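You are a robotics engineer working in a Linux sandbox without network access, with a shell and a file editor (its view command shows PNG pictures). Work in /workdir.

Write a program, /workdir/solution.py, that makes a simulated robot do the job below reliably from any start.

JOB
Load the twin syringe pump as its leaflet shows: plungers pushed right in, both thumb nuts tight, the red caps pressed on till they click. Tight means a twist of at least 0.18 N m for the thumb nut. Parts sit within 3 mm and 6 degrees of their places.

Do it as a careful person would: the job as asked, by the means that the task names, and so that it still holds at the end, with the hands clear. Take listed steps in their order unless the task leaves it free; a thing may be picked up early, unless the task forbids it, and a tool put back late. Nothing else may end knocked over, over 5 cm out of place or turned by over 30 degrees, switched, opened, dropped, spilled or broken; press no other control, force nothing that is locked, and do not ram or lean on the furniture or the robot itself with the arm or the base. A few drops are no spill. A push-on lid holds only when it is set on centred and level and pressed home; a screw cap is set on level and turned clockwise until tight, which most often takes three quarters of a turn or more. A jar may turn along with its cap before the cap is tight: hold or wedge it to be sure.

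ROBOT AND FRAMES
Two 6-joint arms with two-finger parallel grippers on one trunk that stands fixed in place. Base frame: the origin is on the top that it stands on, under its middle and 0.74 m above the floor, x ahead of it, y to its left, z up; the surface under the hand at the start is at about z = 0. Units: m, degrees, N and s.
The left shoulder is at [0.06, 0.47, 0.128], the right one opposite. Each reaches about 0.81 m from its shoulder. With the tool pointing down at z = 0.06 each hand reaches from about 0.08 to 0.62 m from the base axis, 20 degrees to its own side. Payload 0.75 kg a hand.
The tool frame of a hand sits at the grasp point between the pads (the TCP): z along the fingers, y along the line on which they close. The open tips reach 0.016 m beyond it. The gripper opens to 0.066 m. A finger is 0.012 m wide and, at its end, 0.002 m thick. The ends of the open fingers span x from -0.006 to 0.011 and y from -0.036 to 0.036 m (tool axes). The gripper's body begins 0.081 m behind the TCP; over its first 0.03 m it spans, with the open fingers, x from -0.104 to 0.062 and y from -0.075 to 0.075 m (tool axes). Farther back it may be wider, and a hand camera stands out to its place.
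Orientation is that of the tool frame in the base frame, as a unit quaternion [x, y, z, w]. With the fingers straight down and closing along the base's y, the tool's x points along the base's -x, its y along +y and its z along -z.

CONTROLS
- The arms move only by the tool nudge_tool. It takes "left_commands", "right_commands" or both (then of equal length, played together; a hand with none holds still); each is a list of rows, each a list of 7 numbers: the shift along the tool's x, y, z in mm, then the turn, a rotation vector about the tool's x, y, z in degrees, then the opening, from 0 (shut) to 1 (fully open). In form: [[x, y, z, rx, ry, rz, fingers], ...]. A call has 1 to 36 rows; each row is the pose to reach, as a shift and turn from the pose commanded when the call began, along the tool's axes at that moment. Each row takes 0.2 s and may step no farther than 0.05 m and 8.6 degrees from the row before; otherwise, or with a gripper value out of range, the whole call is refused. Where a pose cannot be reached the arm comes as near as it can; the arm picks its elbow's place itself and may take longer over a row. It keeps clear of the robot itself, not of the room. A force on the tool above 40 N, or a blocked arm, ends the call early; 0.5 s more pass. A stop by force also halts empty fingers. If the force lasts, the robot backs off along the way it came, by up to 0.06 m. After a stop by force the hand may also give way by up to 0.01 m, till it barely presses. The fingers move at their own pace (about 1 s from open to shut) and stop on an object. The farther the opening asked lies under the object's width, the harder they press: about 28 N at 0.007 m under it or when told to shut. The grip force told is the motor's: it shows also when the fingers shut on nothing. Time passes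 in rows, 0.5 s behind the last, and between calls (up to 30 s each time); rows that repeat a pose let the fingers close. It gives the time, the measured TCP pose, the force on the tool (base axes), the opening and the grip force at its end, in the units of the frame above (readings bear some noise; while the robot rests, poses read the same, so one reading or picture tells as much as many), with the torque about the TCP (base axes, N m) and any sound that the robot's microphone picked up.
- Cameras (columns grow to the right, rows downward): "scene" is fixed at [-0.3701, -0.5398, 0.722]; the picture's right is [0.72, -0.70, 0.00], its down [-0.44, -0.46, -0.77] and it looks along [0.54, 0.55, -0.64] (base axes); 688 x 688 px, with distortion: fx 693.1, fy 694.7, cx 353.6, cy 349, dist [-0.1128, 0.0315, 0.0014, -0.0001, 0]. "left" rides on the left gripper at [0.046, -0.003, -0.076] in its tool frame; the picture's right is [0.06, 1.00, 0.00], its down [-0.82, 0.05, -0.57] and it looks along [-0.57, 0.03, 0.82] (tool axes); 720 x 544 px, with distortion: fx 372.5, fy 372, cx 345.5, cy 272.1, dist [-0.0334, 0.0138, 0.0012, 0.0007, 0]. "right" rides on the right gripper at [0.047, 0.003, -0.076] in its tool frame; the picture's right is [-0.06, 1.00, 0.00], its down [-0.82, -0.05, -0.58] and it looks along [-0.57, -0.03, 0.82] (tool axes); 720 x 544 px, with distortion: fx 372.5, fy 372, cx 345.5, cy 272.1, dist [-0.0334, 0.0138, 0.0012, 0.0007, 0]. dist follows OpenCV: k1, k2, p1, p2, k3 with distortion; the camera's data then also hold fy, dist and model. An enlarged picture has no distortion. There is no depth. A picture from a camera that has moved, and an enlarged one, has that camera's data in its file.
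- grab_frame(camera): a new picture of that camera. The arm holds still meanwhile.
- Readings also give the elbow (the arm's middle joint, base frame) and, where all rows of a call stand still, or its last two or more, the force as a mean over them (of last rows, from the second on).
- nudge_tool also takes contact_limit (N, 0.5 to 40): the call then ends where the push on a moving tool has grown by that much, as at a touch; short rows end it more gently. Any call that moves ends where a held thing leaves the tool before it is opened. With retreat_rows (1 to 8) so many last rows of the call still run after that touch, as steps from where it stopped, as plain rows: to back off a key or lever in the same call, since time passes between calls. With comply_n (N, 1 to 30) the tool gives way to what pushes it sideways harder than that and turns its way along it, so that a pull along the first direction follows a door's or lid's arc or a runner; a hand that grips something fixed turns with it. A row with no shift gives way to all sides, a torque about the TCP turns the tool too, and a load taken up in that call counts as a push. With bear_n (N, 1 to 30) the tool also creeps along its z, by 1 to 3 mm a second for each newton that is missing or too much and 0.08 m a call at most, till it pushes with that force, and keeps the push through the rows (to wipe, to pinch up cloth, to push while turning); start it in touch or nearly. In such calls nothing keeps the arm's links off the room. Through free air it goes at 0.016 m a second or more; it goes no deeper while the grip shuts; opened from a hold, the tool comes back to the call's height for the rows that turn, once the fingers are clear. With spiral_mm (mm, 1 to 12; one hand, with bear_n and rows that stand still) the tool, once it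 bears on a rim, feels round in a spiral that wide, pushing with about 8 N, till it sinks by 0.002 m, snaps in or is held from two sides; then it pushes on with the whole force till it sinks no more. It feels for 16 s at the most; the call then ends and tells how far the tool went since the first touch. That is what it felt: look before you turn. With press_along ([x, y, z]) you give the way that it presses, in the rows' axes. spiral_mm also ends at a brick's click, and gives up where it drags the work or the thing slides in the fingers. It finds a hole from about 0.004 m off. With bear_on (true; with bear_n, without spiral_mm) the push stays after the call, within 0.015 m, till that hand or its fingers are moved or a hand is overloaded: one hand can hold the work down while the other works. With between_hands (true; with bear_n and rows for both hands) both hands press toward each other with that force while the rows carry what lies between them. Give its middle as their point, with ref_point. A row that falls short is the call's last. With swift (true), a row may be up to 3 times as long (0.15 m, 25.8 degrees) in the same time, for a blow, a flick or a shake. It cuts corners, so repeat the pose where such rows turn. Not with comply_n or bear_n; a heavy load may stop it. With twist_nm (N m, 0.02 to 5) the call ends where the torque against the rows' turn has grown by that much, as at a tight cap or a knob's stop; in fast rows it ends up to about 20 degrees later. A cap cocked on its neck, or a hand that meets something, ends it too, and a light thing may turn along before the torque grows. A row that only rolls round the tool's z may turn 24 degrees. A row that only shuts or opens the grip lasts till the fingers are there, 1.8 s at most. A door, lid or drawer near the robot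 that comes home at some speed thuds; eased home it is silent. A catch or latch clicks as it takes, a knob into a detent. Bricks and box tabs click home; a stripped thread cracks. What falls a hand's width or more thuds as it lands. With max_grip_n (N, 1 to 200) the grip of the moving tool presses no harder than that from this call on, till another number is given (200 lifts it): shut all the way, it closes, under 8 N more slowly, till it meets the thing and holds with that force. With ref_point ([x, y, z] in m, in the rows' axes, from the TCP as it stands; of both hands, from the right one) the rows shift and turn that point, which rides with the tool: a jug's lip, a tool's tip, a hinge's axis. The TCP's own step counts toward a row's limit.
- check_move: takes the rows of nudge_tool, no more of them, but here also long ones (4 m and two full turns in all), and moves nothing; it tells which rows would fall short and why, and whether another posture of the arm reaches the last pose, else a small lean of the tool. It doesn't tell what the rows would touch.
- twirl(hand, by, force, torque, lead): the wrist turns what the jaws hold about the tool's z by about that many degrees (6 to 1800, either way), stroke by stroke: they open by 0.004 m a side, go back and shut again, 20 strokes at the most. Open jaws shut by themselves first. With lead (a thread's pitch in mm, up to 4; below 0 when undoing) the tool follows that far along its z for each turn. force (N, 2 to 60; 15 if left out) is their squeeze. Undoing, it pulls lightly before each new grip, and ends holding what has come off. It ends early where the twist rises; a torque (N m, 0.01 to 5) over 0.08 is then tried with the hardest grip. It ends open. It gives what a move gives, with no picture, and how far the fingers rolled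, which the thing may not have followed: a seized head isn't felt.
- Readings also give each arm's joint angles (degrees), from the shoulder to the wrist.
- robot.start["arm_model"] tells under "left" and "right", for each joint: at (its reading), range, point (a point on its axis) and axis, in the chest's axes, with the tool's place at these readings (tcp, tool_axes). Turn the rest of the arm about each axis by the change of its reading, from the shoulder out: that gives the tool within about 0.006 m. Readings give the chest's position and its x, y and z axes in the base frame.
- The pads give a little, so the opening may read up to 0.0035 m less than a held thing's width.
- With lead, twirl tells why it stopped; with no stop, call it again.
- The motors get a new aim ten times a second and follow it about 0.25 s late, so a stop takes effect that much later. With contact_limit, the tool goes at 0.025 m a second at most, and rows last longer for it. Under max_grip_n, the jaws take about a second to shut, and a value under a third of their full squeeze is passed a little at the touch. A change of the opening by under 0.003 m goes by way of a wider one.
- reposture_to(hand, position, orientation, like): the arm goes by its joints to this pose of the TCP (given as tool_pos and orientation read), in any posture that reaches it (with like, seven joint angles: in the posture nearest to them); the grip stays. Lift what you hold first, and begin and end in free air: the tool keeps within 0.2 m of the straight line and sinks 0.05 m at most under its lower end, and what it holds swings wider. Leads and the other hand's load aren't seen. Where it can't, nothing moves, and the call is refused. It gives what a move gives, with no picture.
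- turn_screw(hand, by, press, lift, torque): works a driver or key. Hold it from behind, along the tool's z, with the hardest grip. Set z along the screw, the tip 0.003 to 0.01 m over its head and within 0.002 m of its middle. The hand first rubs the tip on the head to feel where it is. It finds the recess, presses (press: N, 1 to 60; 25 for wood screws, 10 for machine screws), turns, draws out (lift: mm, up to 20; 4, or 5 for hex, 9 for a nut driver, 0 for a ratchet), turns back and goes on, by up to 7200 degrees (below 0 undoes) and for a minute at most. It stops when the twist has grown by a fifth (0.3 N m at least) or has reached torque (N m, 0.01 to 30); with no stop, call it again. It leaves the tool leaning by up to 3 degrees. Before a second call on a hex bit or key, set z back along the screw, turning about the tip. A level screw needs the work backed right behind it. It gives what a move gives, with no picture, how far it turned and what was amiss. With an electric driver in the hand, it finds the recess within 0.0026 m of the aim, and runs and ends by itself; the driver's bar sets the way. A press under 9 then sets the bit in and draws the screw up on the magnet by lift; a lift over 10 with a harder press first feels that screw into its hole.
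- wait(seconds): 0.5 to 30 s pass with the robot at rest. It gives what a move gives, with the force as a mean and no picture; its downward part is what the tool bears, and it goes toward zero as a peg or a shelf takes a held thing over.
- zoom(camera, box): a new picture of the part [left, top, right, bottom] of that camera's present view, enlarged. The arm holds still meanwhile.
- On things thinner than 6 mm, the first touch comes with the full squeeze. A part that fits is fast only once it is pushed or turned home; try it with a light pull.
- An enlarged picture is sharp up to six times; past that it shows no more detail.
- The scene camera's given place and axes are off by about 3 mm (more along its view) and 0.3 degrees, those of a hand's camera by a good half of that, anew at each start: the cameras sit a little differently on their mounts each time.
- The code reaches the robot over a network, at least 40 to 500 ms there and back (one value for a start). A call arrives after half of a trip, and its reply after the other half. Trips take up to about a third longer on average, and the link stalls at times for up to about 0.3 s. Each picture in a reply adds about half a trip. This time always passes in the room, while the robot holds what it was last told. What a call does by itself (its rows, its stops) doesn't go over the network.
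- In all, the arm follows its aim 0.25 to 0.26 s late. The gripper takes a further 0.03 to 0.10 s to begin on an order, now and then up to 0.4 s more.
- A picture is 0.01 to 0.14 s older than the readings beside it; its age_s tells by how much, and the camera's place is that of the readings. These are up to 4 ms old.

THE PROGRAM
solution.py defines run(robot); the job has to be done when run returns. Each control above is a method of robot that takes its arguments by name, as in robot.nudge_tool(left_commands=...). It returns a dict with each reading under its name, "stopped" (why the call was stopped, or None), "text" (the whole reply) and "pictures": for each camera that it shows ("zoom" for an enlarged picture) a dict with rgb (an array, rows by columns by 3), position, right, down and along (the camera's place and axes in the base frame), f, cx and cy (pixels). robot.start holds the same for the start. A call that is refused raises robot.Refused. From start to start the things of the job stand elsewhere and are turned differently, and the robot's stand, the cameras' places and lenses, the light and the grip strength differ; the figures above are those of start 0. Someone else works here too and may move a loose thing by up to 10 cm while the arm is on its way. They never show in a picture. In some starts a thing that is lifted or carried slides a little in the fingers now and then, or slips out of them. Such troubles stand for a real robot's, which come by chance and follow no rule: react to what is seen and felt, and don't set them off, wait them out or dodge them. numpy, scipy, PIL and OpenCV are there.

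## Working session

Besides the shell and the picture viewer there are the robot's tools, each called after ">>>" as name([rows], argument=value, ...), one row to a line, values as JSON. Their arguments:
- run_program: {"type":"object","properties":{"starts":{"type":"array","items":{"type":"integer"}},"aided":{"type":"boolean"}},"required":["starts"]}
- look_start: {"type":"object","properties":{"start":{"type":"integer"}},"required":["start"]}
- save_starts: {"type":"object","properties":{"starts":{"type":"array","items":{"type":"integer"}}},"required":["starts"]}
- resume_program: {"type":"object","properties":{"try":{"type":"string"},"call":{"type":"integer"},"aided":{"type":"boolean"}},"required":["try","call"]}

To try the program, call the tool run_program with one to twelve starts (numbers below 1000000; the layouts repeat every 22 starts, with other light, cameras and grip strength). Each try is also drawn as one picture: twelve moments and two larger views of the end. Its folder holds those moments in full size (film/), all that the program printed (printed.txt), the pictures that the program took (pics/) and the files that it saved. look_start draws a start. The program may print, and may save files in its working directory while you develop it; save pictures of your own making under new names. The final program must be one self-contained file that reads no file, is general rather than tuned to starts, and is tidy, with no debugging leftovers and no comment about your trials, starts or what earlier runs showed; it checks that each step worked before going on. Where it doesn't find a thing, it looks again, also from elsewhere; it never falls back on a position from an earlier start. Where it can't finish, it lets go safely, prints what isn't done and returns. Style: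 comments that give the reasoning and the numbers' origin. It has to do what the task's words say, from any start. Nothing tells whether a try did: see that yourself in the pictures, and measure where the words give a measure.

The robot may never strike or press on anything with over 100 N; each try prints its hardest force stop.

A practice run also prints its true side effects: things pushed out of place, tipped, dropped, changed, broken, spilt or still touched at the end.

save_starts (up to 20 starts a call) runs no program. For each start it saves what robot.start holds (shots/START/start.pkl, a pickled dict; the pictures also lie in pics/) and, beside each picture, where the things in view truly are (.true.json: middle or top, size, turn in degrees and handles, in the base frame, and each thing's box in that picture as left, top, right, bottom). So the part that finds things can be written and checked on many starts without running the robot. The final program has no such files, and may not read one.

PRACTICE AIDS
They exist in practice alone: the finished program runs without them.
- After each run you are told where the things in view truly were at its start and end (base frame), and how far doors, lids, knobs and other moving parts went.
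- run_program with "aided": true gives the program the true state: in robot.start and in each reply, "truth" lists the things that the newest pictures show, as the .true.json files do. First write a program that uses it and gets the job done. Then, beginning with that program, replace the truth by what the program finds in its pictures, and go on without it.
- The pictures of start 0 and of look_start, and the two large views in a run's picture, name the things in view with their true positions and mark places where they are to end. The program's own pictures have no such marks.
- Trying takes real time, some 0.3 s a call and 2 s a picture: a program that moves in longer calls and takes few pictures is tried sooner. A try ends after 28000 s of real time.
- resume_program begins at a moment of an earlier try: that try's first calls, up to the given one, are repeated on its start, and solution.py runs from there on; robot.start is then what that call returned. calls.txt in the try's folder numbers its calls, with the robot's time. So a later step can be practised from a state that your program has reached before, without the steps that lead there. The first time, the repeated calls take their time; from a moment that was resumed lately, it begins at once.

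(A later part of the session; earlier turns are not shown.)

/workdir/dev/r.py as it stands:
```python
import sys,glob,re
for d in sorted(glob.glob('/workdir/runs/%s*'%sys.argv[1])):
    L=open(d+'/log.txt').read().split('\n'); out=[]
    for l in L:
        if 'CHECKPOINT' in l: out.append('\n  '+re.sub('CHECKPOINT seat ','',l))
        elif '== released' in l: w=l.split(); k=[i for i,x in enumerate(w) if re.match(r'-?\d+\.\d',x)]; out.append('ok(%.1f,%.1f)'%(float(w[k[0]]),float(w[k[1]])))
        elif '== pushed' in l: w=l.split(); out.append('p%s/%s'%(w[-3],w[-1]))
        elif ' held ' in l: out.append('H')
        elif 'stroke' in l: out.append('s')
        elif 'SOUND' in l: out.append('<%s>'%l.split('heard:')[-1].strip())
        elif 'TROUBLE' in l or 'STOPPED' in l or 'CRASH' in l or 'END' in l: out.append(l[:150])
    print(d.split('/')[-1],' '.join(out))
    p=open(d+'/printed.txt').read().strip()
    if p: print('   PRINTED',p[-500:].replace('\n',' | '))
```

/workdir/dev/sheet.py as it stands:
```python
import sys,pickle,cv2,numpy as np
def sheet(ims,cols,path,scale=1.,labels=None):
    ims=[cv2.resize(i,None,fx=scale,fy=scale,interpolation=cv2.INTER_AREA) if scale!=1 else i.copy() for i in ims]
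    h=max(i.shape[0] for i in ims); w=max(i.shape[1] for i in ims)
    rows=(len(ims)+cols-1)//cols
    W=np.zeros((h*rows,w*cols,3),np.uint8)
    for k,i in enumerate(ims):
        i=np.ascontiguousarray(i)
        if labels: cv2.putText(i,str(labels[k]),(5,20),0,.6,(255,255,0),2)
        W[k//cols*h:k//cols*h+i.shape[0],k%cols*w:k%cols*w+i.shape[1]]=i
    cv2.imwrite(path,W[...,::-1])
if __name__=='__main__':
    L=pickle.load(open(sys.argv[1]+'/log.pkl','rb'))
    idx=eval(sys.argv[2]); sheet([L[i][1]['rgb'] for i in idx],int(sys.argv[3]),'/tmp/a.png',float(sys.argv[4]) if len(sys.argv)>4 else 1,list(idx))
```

```bash
cd /workdir && python dev/r.py 036 | cut -c1-900; echo; awk '/CHECKPOINT seat 3/{f=1} f' runs/036_start6/log.txt | head -70 | cut -c1-200
```

```text
036_start0 
  [24] 0 barrel H p-0.0/0.8 ok(0.2,0.4) 
  [68] 1 barrel H p0.6/0.6 ok(1.2,0.1) 
  [106] 2 clamp bar [113] TROUBLE the picture does not show the clamp bar as expected 
  [113] 2 clamp bar H H H 
  [165] 2 clamp bar [179] TROUBLE the picture does not show the clamp bar as expected 
  [179] 2 clamp bar [191] TROUBLE the picture does not show the clamp bar as expected 
  [191] 2 clamp bar [203] TROUBLE the picture does not show the clamp bar as expected [205] END
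   PRINTED ain: the left arm was stopped on its way: stopped in row 8 (left hand): the held thing left the tool; the commanded pose is now the measured one | trying again: the picture does not show the clamp bar as expected | trying again: the picture does not show the clamp bar as expected | trying again: the picture does not show the clamp bar as expected | giving up: dev cap | not done: clamp bar | not done: thumb nut | not done: plunger | not done: plunger | not done: yoke | not done: thumb nut | not done: cap | not done: cap
036_start1 
  [27] 0 barrel H p-0.0/0.9 ok(0.7,0.4) 
  [68] 1 barrel H p0.4/0.6 ok(0.9,0.2) 
  [115] 2 clamp bar H H p0.5/0.5 ok(1.1,0.7) 
  [186] 3 thumb nut H H p-1.2/0.3 s s s s s s s s ok(-6.2,0.4) 
  [364] 4 plunger H p28.7/0.3 p1.1/0.4 ok(0.8,0.6) 
  [423] 5 plunger H p29.0/0.8 p0.5/1.0 ok(0.8,1.0) 
  [475] 6 yoke H p1.8/0.7 ok(0.2,0.6) 
  [513] 7 thumb nut H p-0.1/0.2 s s s s s s s s ok(-5.1,0.8) 
  [662] 8 cap H H <snap> ok(-1.4,1.8) 
  [727] 9 cap [755] TROUBLE the fingers have not closed on the cap 
  [755] 9 cap H H <snap> ok(-1.6,1.8) [830] END
   PRINTED trying again: the fingers have not closed on the cap
036_start3 
  [21] 0 barrel H p-0.1/0.9 ok(-0.3,0.7) 
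  [59] 1 barrel H p0.0/0.8 ok(-0.2,0.6) 
  [97] 2 clamp bar H H p0.1/0.6 ok(0.7,0.6) 
  [168] 3 thumb nut H [197] TROUBLE the picture does not show the thumb nut as expected 
  [197] 3 thumb nut H H p-1.2/0.3 s s s s s s s s H s s [412] STOPPED nudge_tool stopped in row 4 (left hand): the force on the tool passed its limit at 41 N (the readings are from after the stop); the comm [412] TROUBLE the left arm was stopped on its way: stopped in row 4 (left hand): the force on the tool passed its limit at 41 N (the readings are from 
  [412] 3 thumb nut s H s [459] STOPPED nudge_tool stopped in row 5 (left hand): the force on the tool passed its limit at 43 N (the readings are from after the stop); the comm [459] TROUBLE the left arm was stopped on its way: stopped in row 5 (left hand): the force on the tool passed its limit at 43 N (the readings are from 
  [459] 3 thumb nut s H s H [539] TROUBLE the picture does not show the thumb nut and the pump as expected 
  [539] 3 thumb nut [596] TROUBLE not found: thumb nut [597] END
   PRINTED ommanded pose is now the measured one | trying again: the left arm was stopped on its way: stopped in row 5 (left hand): the force on the tool passed its limit at 43 N (the readings are from after the stop); the commanded pose is now the measured one | trying again: the picture does not show the thumb nut and the pump as expected | trying again: not found: thumb nut | giving up: dev cap | not done: thumb nut | not done: plunger | not done: plunger | not done: yoke | not done: thumb nut | not done: cap | not done: cap
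036_start6 
  [35] 0 barrel H p-0.0/1.0 ok(0.4,0.4) 
  [73] 1 barrel H p0.2/0.7 ok(0.6,0.1) 
  [112] 2 clamp bar H H p0.3/0.5 ok(1.2,0.3) 
  [178] 3 thumb nut [182] TROUBLE the picture does not show the thumb nut as expected 
  [182] 3 thumb nut H [230] TROUBLE the picture does not show the thumb nut as expected 
  [230] 3 thumb nut [247] TROUBLE the picture does not show the thumb nut as expected 
  [247] 3 thumb nut [256] TROUBLE the picture does not show the thumb nut as expected 
  [256] 3 thumb nut [276] TROUBLE the picture does not show the thumb nut as expected [278] END
   PRINTED trying again: the picture does not show the thumb nut as expected | trying again: the picture does not show the thumb nut as expected | trying again: the picture does not show the thumb nut as expected | trying again: the picture does not show the thumb nut as expected | trying again: the picture does not show the thumb nut as expected | giving up: dev cap | not done: thumb nut | not done: plunger | not done: plunger | not done: yoke | not done: thumb nut | not done: cap | not done: cap

[178] CHECKPOINT seat 3 thumb nut
[178] plan thumb nut cost 4.0 right grip 0 gape 0.017 lay [0] [100. -40.   0.]
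[182] look right pump 0.00/0 board 0.63/203 thumb 0.46/56 | board 0.63/204 thumb 0.50/57 | board 0.64/200 cam [-0.8 -0.1 -2.3  0.4  0.2  0. ] 2.2s
[182] TROUBLE the picture does not show the thumb nut as expected
[182] CHECKPOINT seat 3 thumb nut
[185] look scene pump 0.84/132 board 0.63/224 cam [-0.1 -0.1 -0.5 -0.   0.   0. ] 0.6s
[188] look right pump 0.00/0 board 0.85/230 | board 0.85/227 cam [ 1.2 -1.4 -1.   0.  -0.  -0. ] 0.3s
[188]    ground thumb nut [0. 0.] -0.1
[188] look right thumb 0.63/34 cam [ 0.  0.  0. -0.  0. -0.] 0.1s
[188] plan thumb nut cost 3.2 right grip 0 gape 0.017 lay [0] [115. -40.   0.]
[191]    ground thumb nut [ 0. -0.] 0.2
[191] look right pump 0.00/0 board 0.85/263 thumb 0.77/59 | board 0.84/261 thumb 0.78/59 cam [ 0.4 -0.4 -0.1 -0.2 -0.  -0.2] 0.4s
[193]    ground thumb nut [ 0.1 -0.1] 0.2
[193] look right pump 0.00/0 board 0.81/146 thumb 0.78/71 | board 0.80/151 thumb 0.78/71 cam [ 0.4 -0.2 -0.1  0.1 -0.1 -0.1] 0.3s
[197]    ground thumb nut [ 0.2 -0.1] 0.3
[197] look right board 0.79/107 thumb 0.73/85 cam [-0.2  0.2 -0.4  0.1  0.1  0. ] 0.7s
[205] look right pump 0.00/0 board 0.86/219 thumb 0.80/54 | board 0.86/220 thumb 0.80/54 cam [ 0.1 -0.1  0.1 -0.1 -0.  -0. ] 0.4s
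[205] held [-0.5  0.1 20.1] 0.0239 31.4
[207] look right pump 0.80/48 board 0.91/82 thumb 0.77/53 cam [-1.8  1.  -1.4  0.   1.2  0.2] 0.1s
[210]    push left 12.3 borne -2.4 [-0.7 -0.2  0. ] [-0.  -0.1  0.3] F [-0.2  1.1  3.6]
[211]    push left 8.3 borne -3.1 [-1.  -0.4  0. ] [0.1 0.1 0.3] F [-0.6 -1.1  3.7]
[212]    push left 8.3 borne 2.8 [-0.8  0.4  0. ] [-0.  -0.1  0.2] F [ 1.4  1.9 12.3]
[213]    push left 8.3 borne 6.2 [-0.8  1.6  0. ] [-0.  -0.4  0.2] F [ 0.6  1.1 15. ]
[217]    ground thumb nut [ 0.1 -0.5] 0.4
[217] look right pump 0.67/60 board 0.90/83 thumb 0.72/64 cam [-0.9 -0.3  0.6 -0.1  0.1  0. ] 0.2s
[217] plan thumb nut cost 0.0 left grip 0 gape 0.017 lay [0] False
[222]    ground thumb nut [ 0.  -0.3] -0.1
[222] look left pump 0.94/61 board 0.70/265 thumb 0.63/58 cam [ 1.5  1.1 -0.6  0.3 -0.3 -0.1] 1.4s
[225]    ground thumb nut [-0.1 -0.3] 0.0
[225] look left pump 0.97/49 board 0.66/147 thumb 0.66/71 cam [-0.1  0.1 -0.4  0.2  0.   0. ] 0.9s
[230] look left pump 0.97/49 board 0.64/153 thumb 0.45/83 | pump 0.96/49 board 0.64/155 cam [ 0.3  0.2 -0.6  0.3 -0.  -0.1] 1.1s
[230] TROUBLE the picture does not show the thumb nut as expected
[230] CHECKPOINT seat 3 thumb nut
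[233] look scene pump 0.84/126 board 0.62/230 cam [-0.1 -0.2 -0.2 -0.   0.  -0. ] 0.5s
[236] look right pump 0.86/242 board 0.84/173 cam [ 0.7 -0.5 -0.2 -0.2 -0.7 -0. ] 0.2s
[236]    ground thumb nut [-0.2 -0.2] 0.2
[236] look right thumb 0.76/37 cam [ 0.  0.  0. -0. -0. -0.] 0.2s
[236] plan thumb nut cost 0.1 left grip 0 gape 0.017 lay [0] False
[241]    ground thumb nut [-0.2 -0.2] -0.1
[241] look left pump 0.96/56 board 0.71/262 thumb 0.66/60 cam [-0.   0.   0.2 -0.1  0.   0.1] 0.2s
[243]    ground thumb nut [-0.2 -0.2] 0.0
[243] look left pump 0.97/50 board 0.67/149 thumb 0.64/71 cam [-0.1  0.2 -0.3  0.1 -0.  -0. ] 0.9s
[247] look left pump 0.97/51 board 0.66/159 thumb 0.43/83 | pump 0.96/51 board 0.66/159 cam [ 0.1  0.2 -0.4  0.3 -0.   0. ] 0.9s
[247] TROUBLE the picture does not show the thumb nut as expected
[247] CHECKPOINT seat 3 thumb nut
[250] look scene pump 0.84/130 board 0.62/223 cam [-0.  -0.2 -0.2 -0.   0.  -0. ] 0.6s
[253] look right pump 0.88/239 board 0.88/114 cam [ 0.3  0.2  0.2  0.1 -0.  -0.1] 0.2s
[253]    ground thumb nut [-0.  -0.2] 0.2
[253] look right thumb 0.79/35 cam [ 0.  0.  0. -0. -0. -0.] 0.2s
[253] plan thumb nut cost 4.1 right grip 0 gape 0.017 lay [0] [265. -20.   0.]
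[256] look right pump 0.00/0 board 0.66/228 thumb 0.50/59 | board 0.61/217 thumb 0.48/58 | board 0.61/224 cam [-2.2 -0.6 -1.1  0.5  0.2  0. ] 3.2s
[256] TROUBLE the picture does not show the thumb nut as expected
[256] CHECKPOINT seat 3 thumb nut
[259] look scene pump 0.84/131 board 0.63/221 cam [-0.1 -0.2 -0.2 -0.   0.  -0. ] 0.6s
[262] look right pump 0.00/0 board 0.85/221 | board 0.86/222 cam [ 1.2 -0.9 -0.3  0.2 -0.1 -0. ] 0.3s
[262]    ground thumb nut [ 0.2 -0. ] -0.1
[262] look right thumb 0.65/34 cam [ 0.  0.  0. -0.  0. -0.] 0.2s
[262] plan thumb nut cost 0.1 left grip 0 gape 0.017 lay [0] False
[267]    ground thumb nut [-0.2 -0.2] -0.1
[267] look left pump 0.99/50 board 0.71/266 thumb 0.65/60 cam [-0.1  0.3  0.1 -0.1  0.   0.1] 1.1s
[269]    ground thumb nut [-0.2 -0.2] 0.1
[269] look left pump 0.97/50 board 0.68/150 thumb 0.64/71 cam [ 0.3  0.  -0.2  0.1  0.  -0. ] 0.6s
[276] look left pump 0.96/51 board 0.65/162 thumb 0.43/83 | pump 0.96/51 board 0.66/161 cam [ 0.1  0.2 -0.6  0.3 -0.  -0. ] 1.7s
[276] TROUBLE the picture does not show the thumb nut as expected
[278] END
```

```bash
cd /workdir && cat dev/m.py dev/z.py; python dev/m.py 2 1 036_start6:182 036_start6:182r 036_start6:247 036_start6:247r
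```

```text
# m.py cols scale RUN:id RUN:id[r] ...
import sys,glob,cv2,pickle
sys.path.insert(0,'/workdir/dev')
from sheet import sheet
ims=[];ids=[]
for a in sys.argv[3:]:
    r,i=a.split(':'); d=sorted(glob.glob('/workdir/runs/'+r+'*'))[-1]; raw=i.endswith('r'); i=int(i.rstrip('r'))
    import os
    raw=raw or not os.path.exists(f'{d}/v/{i:04d}.jpg')
    ims.append((cv2.imdecode(pickle.load(open(f'{d}/v/{i:04d}.pkl','rb'))['jpg'],1) if raw else cv2.imread(f'{d}/v/{i:04d}.jpg'))[...,::-1]); ids.append(i)
sheet(ims,int(sys.argv[1]),'/tmp/a.png',float(sys.argv[2]),ids)
# z.py RUN id x0 y0 x1 y1 scale -> enlarged overlay of all things as believed
exec(open('/workdir/dev/lib.py').read())
from sheet import sheet
SH={s.name:s for s in list(globals().values()) if isinstance(s,Shape)}
def zoomed(run,i,x0,y0,x1,y1,k):
    d=pickle.load(open(sorted(glob.glob(f'/workdir/runs/{run}*/v/{int(i):04d}.pkl'))[-1],'rb'))
    p=Picture(dict(d['shot'],rgb=cv2.imdecode(d['jpg'],1)[...,::-1]))
    th=[(SH[t[0]].solids,t[1]) for t in d['things']]; ch=[j for j,t in enumerate(d['things']) if p.takes_in(SH[t[0]],t[1])]
    fit=Fit(p,th,np.zeros((len(th),6,1))); e=Edges(p,fit.placed(),ch,2.5); u,_=fit.linearise(e)
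    im=cv2.resize(p.rgb[y0:y1,x0:x1],None,fx=k,fy=k,interpolation=cv2.INTER_CUBIC)
    for q,s in zip((u-[x0,y0]+.5)*k,e.signed): cv2.circle(im,tuple(q.astype(int)),1,(255,0,255) if s else (0,200,0),-1)
    return im
if __name__=='__main__':
    a=sys.argv; sheet([zoomed(a[1],i,*map(int,a[3:7]),float(a[7])) for i in a[2].split(',')],3,'/tmp/a.png')
```

View /tmp/a.png

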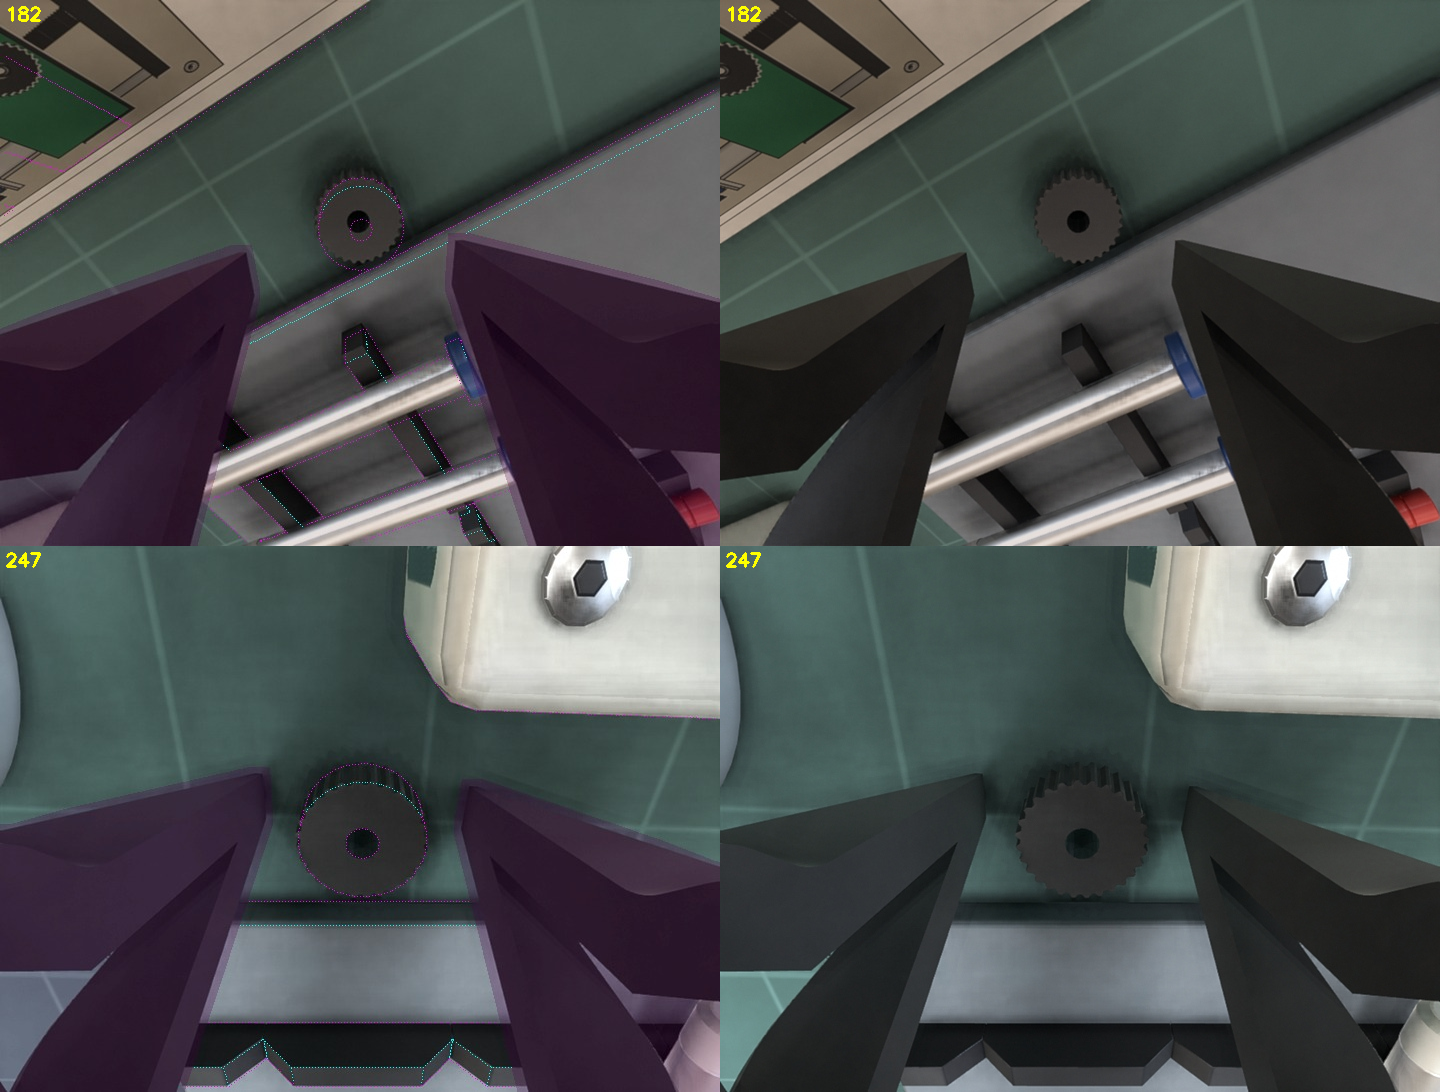

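```bash
cd /workdir && awk '/CHECKPOINT seat 2/{f=1} f' runs/036_start0/log.txt | grep -v "push left" | head -90 | cut -c1-220
```

```text
[106] CHECKPOINT seat 2 clamp bar
[106] plan clamp bar cost 4.8 right grip 16 gape 0.017 lay [0] [310.  -0.   0.]
[110]    ground clamp bar [-0.1  1. ] 0.2
[110] look right board 0.57/138 clamp 0.98/118 cam [ 2.3 -1.  -0.5  0.1  0.4  0.3] 0.9s
[113] look right board 0.58/122 clamp 0.01/151 | board 0.58/120 cam [-0.1 -0.9 -0.5  0.1  0.1  0. ] 1.3s
[113] TROUBLE the picture does not show the clamp bar as expected
[113] CHECKPOINT seat 2 clamp bar
[116] look scene pump 0.86/149 board 0.70/256 cam [-0.4  0.4  0.1  0.   0.  -0. ] 0.2s
[119] look right pump 0.00/0 board 0.80/169 | board 0.80/169 cam [ 0.5  1.7 -2.6  0.1 -0.2  0.2] 0.2s
[119] look right clamp 0.01/99 cam [0. 0. 0. 0. 0. 0.] 0.3s
[119]    guess clamp bar colour 0.55 support 0.07/76 [ -32.8 -290.3    8. ] -50
[119]    guess clamp bar colour 0.53 support 0.98/86 [ -15.8 -306.9    4.1] -43
[119]    guess clamp bar colour 0.52 support 0.59/96 [ -44.4 -280.2    4.1] -45
[119]    guess clamp bar colour 0.51 support 0.68/95 [ -29.3 -292.6    4.1] 139
[119]    guess clamp bar colour 0.50 support 0.14/74 [ -39.2 -275.5    8. ] -60
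[119]    guess clamp bar colour 0.50 support 0.98/85 [ -15.1 -304.8    4.1] 146
[119]    ground clamp bar [ 4.5 -0.4] 3.0
[122] look right pump 0.00/0 board 0.76/97 | board 0.75/97 cam [ 0.2  0.1 -1.2  0.1 -0.   0.1] 1.4s
[122]    ground clamp bar [-0.6  0.3] 1.3
[122] look right clamp 0.92/103 cam [-0.   0.1 -0.2  0.   0.   0. ] 0.1s
[126] look left pump 0.84/312 board 0.80/234 cam [-0.1  0.3  0.1 -0.1  0.  -0. ] 0.2s
[126] look left barre 0.78/93 cam [ 0.  0. -0.  0. -0. -0.] 0.2s
[126] look left barre 0.82/79 cam [-0.  0. -0.  0.  0.  0.] 0.3s
[126] plan clamp bar cost 4.4 right grip 5 gape 0.017 lay [0] [310.  -0.   0.]
[131]    ground clamp bar [-0.   0.6] 0.9
[131] look right board 0.60/61 clamp 0.97/126 cam [ 0.2 -1.2  0.5 -0.1  0.2 -0.1] 0.5s
[133]    ground clamp bar [0.2 0.7] 0.3
[133] look right board 0.54/38 clamp 0.97/141 cam [ 0.3 -1.   0.7 -0.2  0.2 -0.1] 0.5s
[138]    ground clamp bar [0.3 0.6] -0.2
[138] look right board 0.53/17 clamp 0.97/163 cam [ 0.6 -0.4  0.8 -0.3  0.1  0. ] 0.6s
[141] look right board 0.57/59 clamp 0.97/127 cam [-0.7 -0.7 -0.7  0.3 -0.2 -0. ] 0.7s
[141] held [ 3.5  0.  17.5] 0.015 27.9
[143] look right pump 0.96/28 board 0.00/0 clamp 0.96/127 | pump 0.96/28 clamp 0.96/127 cam [ 1.3  2.7 -0.4 -0.5 -0.2  0.2] 0.2s
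[153]    ground clamp bar [-0.1  0.4] 5.7
[153] look right pump 0.96/25 board 0.00/0 clamp 0.98/128 | pump 0.96/25 clamp 0.98/128 cam [-0.5 -1.7  2.2  0.2  0.1  0.1] 0.2s
[153] plan clamp bar cost 0.3 left grip 16 gape 0.017 lay [0] False
[158]    ground clamp bar [-0.2  0.2] 2.1
[158] look left pump 0.93/23 board 0.50/25 clamp 0.97/121 | pump 0.93/24 clamp 0.97/121 cam [ 0.8 -0.1  0.9 -0.2 -0.2  0.1] 0.8s
[161]    ground clamp bar [-0.5  0.2] 1.4
[161] look left pump 0.86/16 board 0.56/9 clamp 0.96/144 cam [-0.6 -0.2  0.3  0.   0.1 -0.2] 0.2s
[163]    ground clamp bar [-0.4  0.1] 1.2
[163] look left pump 0.65/8 board 0.50/2 clamp 0.95/158 | board 0.51/2 clamp 0.95/157 | clamp 0.95/157 cam [ 0.  -0.1  0.  -0.  -0.  -0. ] 0.2s
[165] STOPPED nudge_tool stopped in row 8 (left hand): the held thing left the tool; the commanded pose is now the measured one
[165] TROUBLE the left arm was stopped on its way: stopped in row 8 (left hand): the held thing left the tool; the commanded pose is now the measured one
[165] CHECKPOINT seat 2 clamp bar
[169] look scene pump 0.84/147 board 0.72/254 cam [-0.2  0.2  0.   0.   0.  -0. ] 0.2s
[172] look right pump 0.85/209 cam [ 0.2 -0.2  0.9  0.2 -0.1  0.3] 0.1s
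[172] look right clamp 0.52/106 cam [-2.1  0.8  0.7  0.  -0.   0.1] 0.3s
[176] look left pump 0.85/338 board 0.81/224 cam [ 1.3 -0.1 -0.1 -0.   0.1  0. ] 0.3s
[176] look left barre 0.81/89 cam [ 0.  0. -0.  0. -0. -0.] 0.1s
[176] look left barre 0.79/78 cam [-0.  0. -0.  0.  0.  0.] 0.4s
[176] plan clamp bar cost 1.1 left grip 5 gape 0.017 lay [0] False
[179] look left pump 0.83/130 board 0.70/65 clamp 0.37/119 | pump 0.83/134 board 0.70/66 cam [-2.9  1.7  2.3  1.1  0.4  0.4] 1.7s
[179] TROUBLE the picture does not show the clamp bar as expected
[179] CHECKPOINT seat 2 clamp bar
[182] look scene pump 0.84/143 board 0.73/245 cam [-0.1  0.2 -0.1  0.   0.  -0. ] 0.2s
[185] look left pump 0.90/66 board 0.60/207 cam [ 1.8  0.7 -2.5 -0.5 -0.3 -0.5] 0.6s
[185] look left clamp 0.56/103 cam [-0.3  0.3  0.5  0.  -0.   0. ] 0.2s
[188] look left pump 0.86/415 board 0.81/269 cam [ 0.5 -0.2  0.1 -0.2 -0.1  0. ] 0.3s
[188] look left barre 0.78/88 cam [ 0. -0.  0. -0. -0. -0.] 0.4s
[188] look left barre 0.84/72 cam [ 0. -0.  0. -0. -0.  0.] 0.1s
[188] plan clamp bar cost 1.5 left grip 5 gape 0.017 lay [0] False
[191] look left pump 0.86/148 board 0.36/60 clamp 0.33/115 | pump 0.87/148 board 0.35/60 | pump 0.87/147 cam [-0.  -0.5  1.1  0.3 -0.  -0.1] 2.2s
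[191] TROUBLE the picture does not show the clamp bar as expected
[191] CHECKPOINT seat 2 clamp bar
[194] look scene pump 0.86/145 board 0.73/244 cam [-0.1  0.1  0.   0.   0.  -0. ] 0.2s
[197] look left pump 0.93/75 board 0.60/193 cam [-0.   0.1 -0.2 -0.1  0.1 -0.1] 0.6s
[197] look left clamp 0.56/103 cam [ 0.1 -0.   0.   0.  -0.  -0. ] 0.2s
[200] look left pump 0.86/413 board 0.82/269 cam [ 0.7  0.3 -0.5 -0.1 -0.2 -0. ] 0.2s
[200] look left barre 0.78/86 cam [ 0.  0. -0.  0. -0. -0.] 0.4s
[200] look left barre 0.84/69 cam [-0. -0.  0. -0.  0.  0.] 0.1s
[200] plan clamp bar cost 1.6 left grip 16 gape 0.017 lay [0] False
[203] look left pump 0.86/154 board 0.40/62 clamp 0.41/129 | pump 0.86/153 clamp 0.38/120 | pump 0.87/152 cam [-0.2 -0.1  0.7  0.2 -0.  -0. ] 2.2s
[203] TROUBLE the picture does not show the clamp bar as expected
[205] END
```

```bash
cd /workdir && awk '/CHECKPOINT seat 3/{f=1} f' runs/036_start3/log.txt | grep -v "push left" | grep -v "ground" | awk -F'[][]' '$2<470' | cut -c1-200 | head -130
```

```text
[168] CHECKPOINT seat 3 thumb nut
[168] plan thumb nut cost 3.4 right grip 0 gape 0.017 lay [0] [280. -20.   0.]
[172] look right pump 0.00/0 board 0.86/215 thumb 0.78/59 | board 0.86/219 thumb 0.78/60 cam [ 0.1  0.7 -0.1  0.2 -0.3 -0.2] 0.2s
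[174] look right pump 0.00/0 board 0.84/153 thumb 0.76/70 | board 0.84/153 thumb 0.76/70 cam [-0.2  0.4  0.1  0.1  0.   0. ] 0.3s
[176] look right board 0.83/109 thumb 0.69/83 cam [-0.5  0.3 -0.1  0.1  0.   0.1] 0.2s
[179] look right pump 0.00/0 board 0.84/199 thumb 0.78/53 | board 0.84/199 thumb 0.78/53 cam [ 0.5 -0.2  0.3 -0.1 -0.2 -0.1] 0.3s
[179] held [-0.9 -0.1 18.5] 0.0247 32.0
[181] look right pump 0.90/51 board 0.77/85 thumb 0.75/53 cam [0.2 0.7 1.4 0.  0.  0.3] 0.1s
[192] look right pump 0.91/54 board 0.75/82 thumb 0.63/65 cam [-0.1  0.7  0.7  0.1  0.  -0. ] 0.5s
[192] plan thumb nut cost 0.1 left grip 0 gape 0.017 lay [0] False
[197] look left pump 0.98/113 board 0.38/126 thumb 0.03/59 | pump 0.98/113 board 0.38/125 | pump 0.97/112 cam [-1.  -0.3  1.  -0.  -0.   0. ] 2.1s
[197] TROUBLE the picture does not show the thumb nut as expected
[197] CHECKPOINT seat 3 thumb nut
[200] look scene pump 0.74/173 board 0.88/269 cam [-0.1 -0.1 -0.1 -0.   0.   0. ] 0.2s
[203] look right pump 0.88/207 board 0.83/59 cam [ 0.5 -0.5 -0.1 -0.2  0.   0.1] 0.2s
[203] look right thumb 0.04/35 cam [0. 0. 0. 0. 0. 0.] 0.3s
[203]    guess thumb nut colour 0.97 support 0.79/25 [293.6  56.6   7. ] 38
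[203]    guess thumb nut colour 0.96 support 0.80/25 [294.6  57.    7. ] -171
[203]    guess thumb nut colour 0.95 support 0.79/27 [294.4  56.5   7. ] -67
[203]    guess thumb nut colour 0.89 support 0.80/25 [294.   60.5   7. ] 113
[203]    guess thumb nut colour 0.88 support 0.61/30 [293.6  60.1   7. ] 34
[203]    guess thumb nut colour 0.87 support 0.49/26 [293.7  52.7  13. ] -117
[206] look right pump 0.86/237 cam [0.4 0.1 0.3 0.1 0.1 0.1] 0.2s
[206] look right thumb 0.77/33 cam [ 0.  0. -0. -0. -0. -0.] 0.2s
[206] plan thumb nut cost 3.4 right grip 0 gape 0.017 lay [0] [280. -20.   0.]
[209] look right pump 0.00/0 board 0.94/54 thumb 0.80/57 | board 0.93/54 thumb 0.80/57 cam [-0.5 -0.2  0.7 -0.1 -0.3 -0.1] 0.3s
[211] look right pump 0.00/0 board 0.92/57 thumb 0.76/70 | board 0.92/57 thumb 0.76/70 cam [-0.3 -0.   0.1 -0.1 -0.  -0. ] 0.2s
[213] look right board 0.91/69 thumb 0.74/85 cam [ 0.1 -0.   0.6 -0.2  0.  -0. ] 0.2s
[216] look right pump 0.00/0 board 0.95/38 thumb 0.81/54 | board 0.95/38 thumb 0.81/54 cam [-0.1 -0.2 -0.   0.1 -0.  -0. ] 0.1s
[216] held [-1.2 -0.1 20.1] 0.0243 31.9
[218] look right pump 0.93/55 board 0.77/89 thumb 0.73/55 cam [ 0.1  0.7  0.4 -0.  -0.   0.1] 0.2s
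[229] look right pump 0.89/63 board 0.73/92 thumb 0.62/61 cam [-0.2  0.7  0.4  0.2  0.1 -0. ] 0.9s
[229] plan thumb nut cost 0.1 left grip 0 gape 0.017 lay [0] False
[234] look left pump 0.99/101 board 0.38/138 thumb 0.69/57 | pump 0.99/100 thumb 0.69/56 cam [-0.   0.1  0.2 -0.   0.1 -0. ] 0.7s
[236] look left pump 0.99/76 board 0.32/106 thumb 0.67/69 | pump 0.99/76 thumb 0.67/68 cam [-0.1  0.2 -0.2 -0.  -0.  -0. ] 0.7s
[240] look left pump 0.98/54 board 0.27/88 thumb 0.53/80 | pump 0.98/54 thumb 0.53/79 cam [-0.1  0.   0.1 -0.  -0.  -0. ] 1.5s
[243] look left pump 0.99/58 board 0.40/113 thumb 0.79/52 | pump 0.99/58 thumb 0.79/52 cam [ 0.2 -0.1  0.   0.1  0.   0. ] 1.0s
[243] held [-0.8  0.6 20.8] 0.0244 32.2
[245] look left pump 0.85/269 board 0.71/34 thumb 0.76/26 cam [ 0.5  0.  -0.1 -0.   0.  -0.1] 0.3s
[245] align [ 1.9 -1.2 -3.7] [ 0.3 -0.9  0.5]
[247] look left pump 0.91/257 board 0.76/20 thumb 0.79/31 cam [-0.1 -0.4 -0.4 -0.1 -0.   0.1] 0.3s
[247] align [-1.2 -1.1  0.2] [-0.3 -0.3 -0.2]
[249] look left pump 0.91/256 board 0.85/23 thumb 0.80/35 cam [-0.  -0.   0.1  0.   0.   0. ] 0.3s
[249] align [ 0.2 -0.4  0.1] [-0.   0.6 -0.2]
[253] look left pump 0.91/239 board 0.90/20 thumb 0.78/32 cam [ 0.   0.1 -0.1 -0.   0.   0. ] 0.3s
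[253]   == pushed left -0.2 short -1.2 aside 0.3
[259] look left pump 0.75/216 thumb 0.78/55 cam [ 0.4  0.   0.6 -0.1 -0.3 -0.1] 0.2s
[259] stroke -0.06038064034528338 0.2806589169705048
[266] 0.10240984025618173 [0.0, 0.0, 0.02, 0.08]
[271] look left pump 0.74/217 thumb 0.79/53 cam [-0.2  0.   0.   0.   0.  -0. ] 0.2s
[271] stroke -0.667530096699489 0.22548594367249455
[277] 0.10357509597945183 [0.0, 0.0, 0.03, 0.03]
[282] look left pump 0.76/215 thumb 0.80/53 cam [ 0.1 -0.2  0.  -0.  -0.   0. ] 0.2s
[282] stroke -1.5307219204276574 0.2033574089736643
[286] 0.10018837885883056 [0.0, 0.0, 0.04, -0.04]
[291] look left pump 0.76/227 thumb 0.79/52 cam [ 0.2  0.  -0.  -0.  -0.  -0. ] 0.2s
[291] stroke -2.4721643969859923 0.21106229172377805
[300] 0.11631705710154498 [0.0, 0.0, 0.03, 0.03]
[305] look left pump 0.77/225 thumb 0.76/55 cam [-0.1  0.  -0.   0.  -0.1 -0. ] 0.2s
[305] stroke -3.216980489489534 0.20563807824650246
[309] 0.11786112585688202 [0.0, 0.0, 0.04, -0.04]
[314] look left pump 0.77/232 thumb 0.75/54 cam [ 0.1  0.1 -0.1 -0.   0.  -0. ] 0.2s
[314] stroke -4.127959173492493 0.20811169731484586
[333] 0.12132709906798475 [0.0, 0.0, 0.0, -0.04, 0.04, -0.02, 0.03, -0.0, 0.05, 0.04, 0.01, 0.03, 0.04, 0.04, 0.05, 0.03, 0.07, -0.01]
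[338] look left pump 0.76/225 thumb 0.78/54 cam [-0.1 -0.1  0.   0.  -0.  -0. ] 0.2s
[338] stroke -4.937451727207159 0.2495468117039666
[355] 0.12201000579515206 [0.0, 0.0, 0.01, -0.01, 0.03, 0.0, 0.0, 0.03, 0.06, 0.05, 0.02, 0.02, -0.03, 0.0, 0.04, 0.04, 0.06, 0.09]
[360] look left pump 0.76/230 thumb 0.73/51 cam [-0.1  0.   0.2 -0.  -0.  -0. ] 0.2s
[360] stroke -5.9026018236268065 0.26368908392666524
[374] STOPPED nudge_tool stopped in row 2 (left hand): the held thing left the tool; the commanded pose is now the measured one
[382] 0.12284309820177453 [0.0, 0.0, 0.1, 0.2, 0.25, 0.22, 0.28, 0.25, 0.23, 0.15, 0.04, 0.16, 0.19, 0.01, -0.2, -0.02, -0.0, 0.03, -0.01, -0.01, 0.03, 0.02, 0.04]
[387] look left pump 0.79/274 thumb 0.84/17 cam [ 2.4 -0.4 -1.   0.3  1.2 -0.5] 0.2s
[387] stroke -4.7322454776116905 0.10553943308320755
[388]    settle stands on something [26.3 -1.  -1.3] [-27.6  11.4  19.9]
[406] 0.11817639615415149 [0.0, 0.0, -0.02, 0.01, 0.01, 0.03, 0.01, -0.01, -0.0, -0.02, 0.03, -0.05, -0.03, -0.04, -0.06, 0.05, 0.07, 0.11]
[411] look left pump 0.72/255 thumb 0.77/21 cam [ 2.1 -0.1 -0.5  0.1  1.  -0.4] 1.0s
[411] stroke -3.4941270678312204 0.33646206670857604
[412] STOPPED nudge_tool stopped in row 4 (left hand): the force on the tool passed its limit at 41 N (the readings are from after the stop); the commanded pose is now the measured one
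[412] TROUBLE the left arm was stopped on its way: stopped in row 4 (left hand): the force on the tool passed its limit at 41 N (the readings are from after the stop); the commanded pose is now the me
[412] CHECKPOINT seat 3 thumb nut
[415] look scene pump 0.52/170 board 0.87/272 cam [-0.2  0.   0.1 -0.   0.  -0. ] 0.5s
[418] look left pump 0.92/285 board 0.72/210 cam [-7.7 -0.1 -0.8  0.2  0.9 -0.9] 0.3s
[418] look left thumb 0.85/29 cam [-0.4  0.3  0.1  0.   0.  -0. ] 0.3s
[421] look left pump 0.91/365 board 0.63/65 thumb 0.85/46 cam [-1.2 -1.5 -0.9 -0.1  0.1 -0.6] 0.3s
[423] look left pump 0.89/362 board 0.76/37 thumb 0.82/58 cam [-1.2 -0.5  0.1 -0.   0.1 -0.1] 0.3s
[425] look left pump 0.87/337 board 0.75/37 thumb 0.80/68 cam [-0.6 -0.3 -0.1  0.   0.1 -0.1] 0.4s
[430] look left pump 0.76/246 thumb 0.78/55 cam [ 3.8 -0.9 -0.3 -0.3  0.6 -0.9] 0.2s
[430] stroke -6.175077035602433 0.2580595303052317
[445] STOPPED nudge_tool stopped in row 2 (left hand): the held thing left the tool; the commanded pose is now the measured one
[453] 0.1347778060063882 [0.0, 0.0, 0.21, 0.06, 0.28, 0.22, 0.12, 0.15, 0.13, 0.18, 0.06, -0.23, 0.0, -0.02, -0.03, -0.07, -0.05, 0.05, 0.04, 0.04]
[458] look left pump 0.78/259 thumb 0.87/22 cam [ 1.6  4.   2.9 -0.2  0.5 -0.6] 0.6s
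[458] stroke -6.033230462468905 0.10563687425974613
[459] STOPPED nudge_tool stopped in row 5 (left hand): the force on the tool passed its limit at 43 N (the readings are from after the stop); the commanded pose is now the measured one
[459] TROUBLE the left arm was stopped on its way: stopped in row 5 (left hand): the force on the tool passed its limit at 43 N (the readings are from after the stop); the commanded pose is now the me
[459] CHECKPOINT seat 3 thumb nut
[462] look scene pump 0.30/162 board 0.87/272 | board 0.87/271 cam [ 0.1 -0.3 -0.1 -0.  -0.   0. ] 0.7s
[465] look left board 0.79/238 cam [ 1.2  0.2 -0.4 -0.  -0.1  0. ] 0.1s
[465]    guess pump colour 0.31 support 0.39/351 [187.3  70.9  57.5] 180
[465]    guess pump colour 0.30 support 0.29/279 [199.  -24.2  57.5] -171
[465]    guess pump colour 0.28 support 0.16/282 [227.9  67.   57.5] -26
[465]    guess pump colour 0.28 support 0.43/355 [214.  107.9  57.5] -10
[465]    guess pump colour 0.27 support 0.20/291 [188.6  86.8  57.5] 19
[465]    guess pump colour 0.26 support 0.19/382 [226.4  93.2  57.5] 119
[467] look scene board 0.86/393 cam [-0.  -0.5 -0.2 -0.  -0.  -0. ] 0.1s
[467]    guess pump colour 0.67 support 0.78/205 [193.2 109.6  57.5] -3
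[467]    guess pump colour 0.52 support 0.43/218 [183.8 -23.9  57.5] 178
[467]    guess pump colour 0.51 support 0.40/215 [234.5 101.7  57.5] -14
[467]    guess pump colour 0.49 support 0.40/207 [209.9 114.4  57.5] 170
[467]    guess pump colour 0.43 support 0.39/228 [190.3  97.2  57.5] 21
[467]    guess pump colour 0.43 support 0.26/229 [178.  105.4  57.5] -28
```

```bash
cd /workdir && python dev/m.py 3 0.66 036_start0:163 036_start0:172 036_start0:179 036_start0:185r 036_start3:360 036_start3:387; awk '/^--- 36[5-9] /,/^--- 376 /' runs/036_start3/replies.txt | grep -E "^---|left_(tool_pos|force|ft|opening|finger)|mean" | paste - - - - - - | cut -c1-250; grep -i "mean" runs/036_start3/replies.txt | head -3
```

```text
--- 365 nudge_tool {}	left_tool_pos: [0.1805, 0.1364, 0.1238]	left_force: [-2.7, 3.0, 0.0]	left_ft_torque: [-0.1, -0.01, 0.35]	left_opening: 0.0241	left_finger_force: 22.5
--- 366 nudge_tool {}	left_tool_pos: [0.1803, 0.1364, 0.1238]	left_force: [-0.7, -1.9, 1.4]	left_ft_torque: [0.09, -0.04, 0.4]	left_opening: 0.0241	left_finger_force: 22.9
--- 367 nudge_tool {}	left_tool_pos: [0.18, 0.1358, 0.1238]	left_force: [-0.3, -3.1, 1.3]	left_ft_torque: [-0.11, -0.12, 0.37]	left_opening: 0.0242	left_finger_force: 23.4
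--- 368 nudge_tool {}	left_tool_pos: [0.1791, 0.1358, 0.1239]	left_force: [-1.1, -1.6, 2.0]	left_ft_torque: [-0.08, -0.11, 0.35]	left_opening: 0.0243	left_finger_force: 23.3
--- 369 nudge_tool {}	left_tool_pos: [0.1776, 0.1359, 0.1236]	left_force: [-1.8, 1.6, 1.3]	left_ft_torque: [-0.17, 0.1, 0.28]	left_opening: 0.0241	left_finger_force: 21.8
--- 370 nudge_tool {}	left_tool_pos: [0.1741, 0.1372, 0.1239]	left_force: [-4.3, 4.7, 1.3]	left_ft_torque: [-0.14, -0.06, 0.17]	left_opening: 0.0221	left_finger_force: 16.0
--- 371 nudge_tool {}	left_tool_pos: [0.1713, 0.1413, 0.1238]	left_force: [-8.0, 9.8, 4.9]	left_ft_torque: [-0.06, 0.05, 0.29]	left_opening: 0.0178	left_finger_force: 23.5
--- 372 nudge_tool {}	left_tool_pos: [0.1711, 0.1448, 0.124]	left_force: [-8.0, 12.2, 10.0]	left_ft_torque: [0.08, 0.15, 0.32]	left_opening: 0.0128	left_finger_force: 21.3
--- 373 nudge_tool {}	left_tool_pos: [0.1732, 0.1468, 0.1241]	left_force: [-7.9, 15.3, 11.1]	left_ft_torque: [0.37, 0.15, 0.13]	left_opening: 0.0075	left_finger_force: 25.8
--- 374 nudge_tool {}	left_tool_pos: [0.1783, 0.1503, 0.1243]	left_force: [-0.2, 1.7, -1.1]	left_ft_torque: [-0.12, 0.01, -0.07]	left_opening: 0.0	left_finger_force: 25.4
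--- 375 nudge_tool {}	left_tool_pos: [0.1789, 0.1505, 0.1244]	left_force: [0.8, 1.5, -0.8]	left_ft_torque: [-0.09, -0.06, 0.1]	left_opening: 0.0	left_finger_force: 25.2
--- 376 nudge_tool {}					
left_mean force: [0.33, 0.27, 0.72]
right_mean force: [0.43, 0.21, 0.01]
left_mean force: [-8.79, -0.49, -7.7]
```

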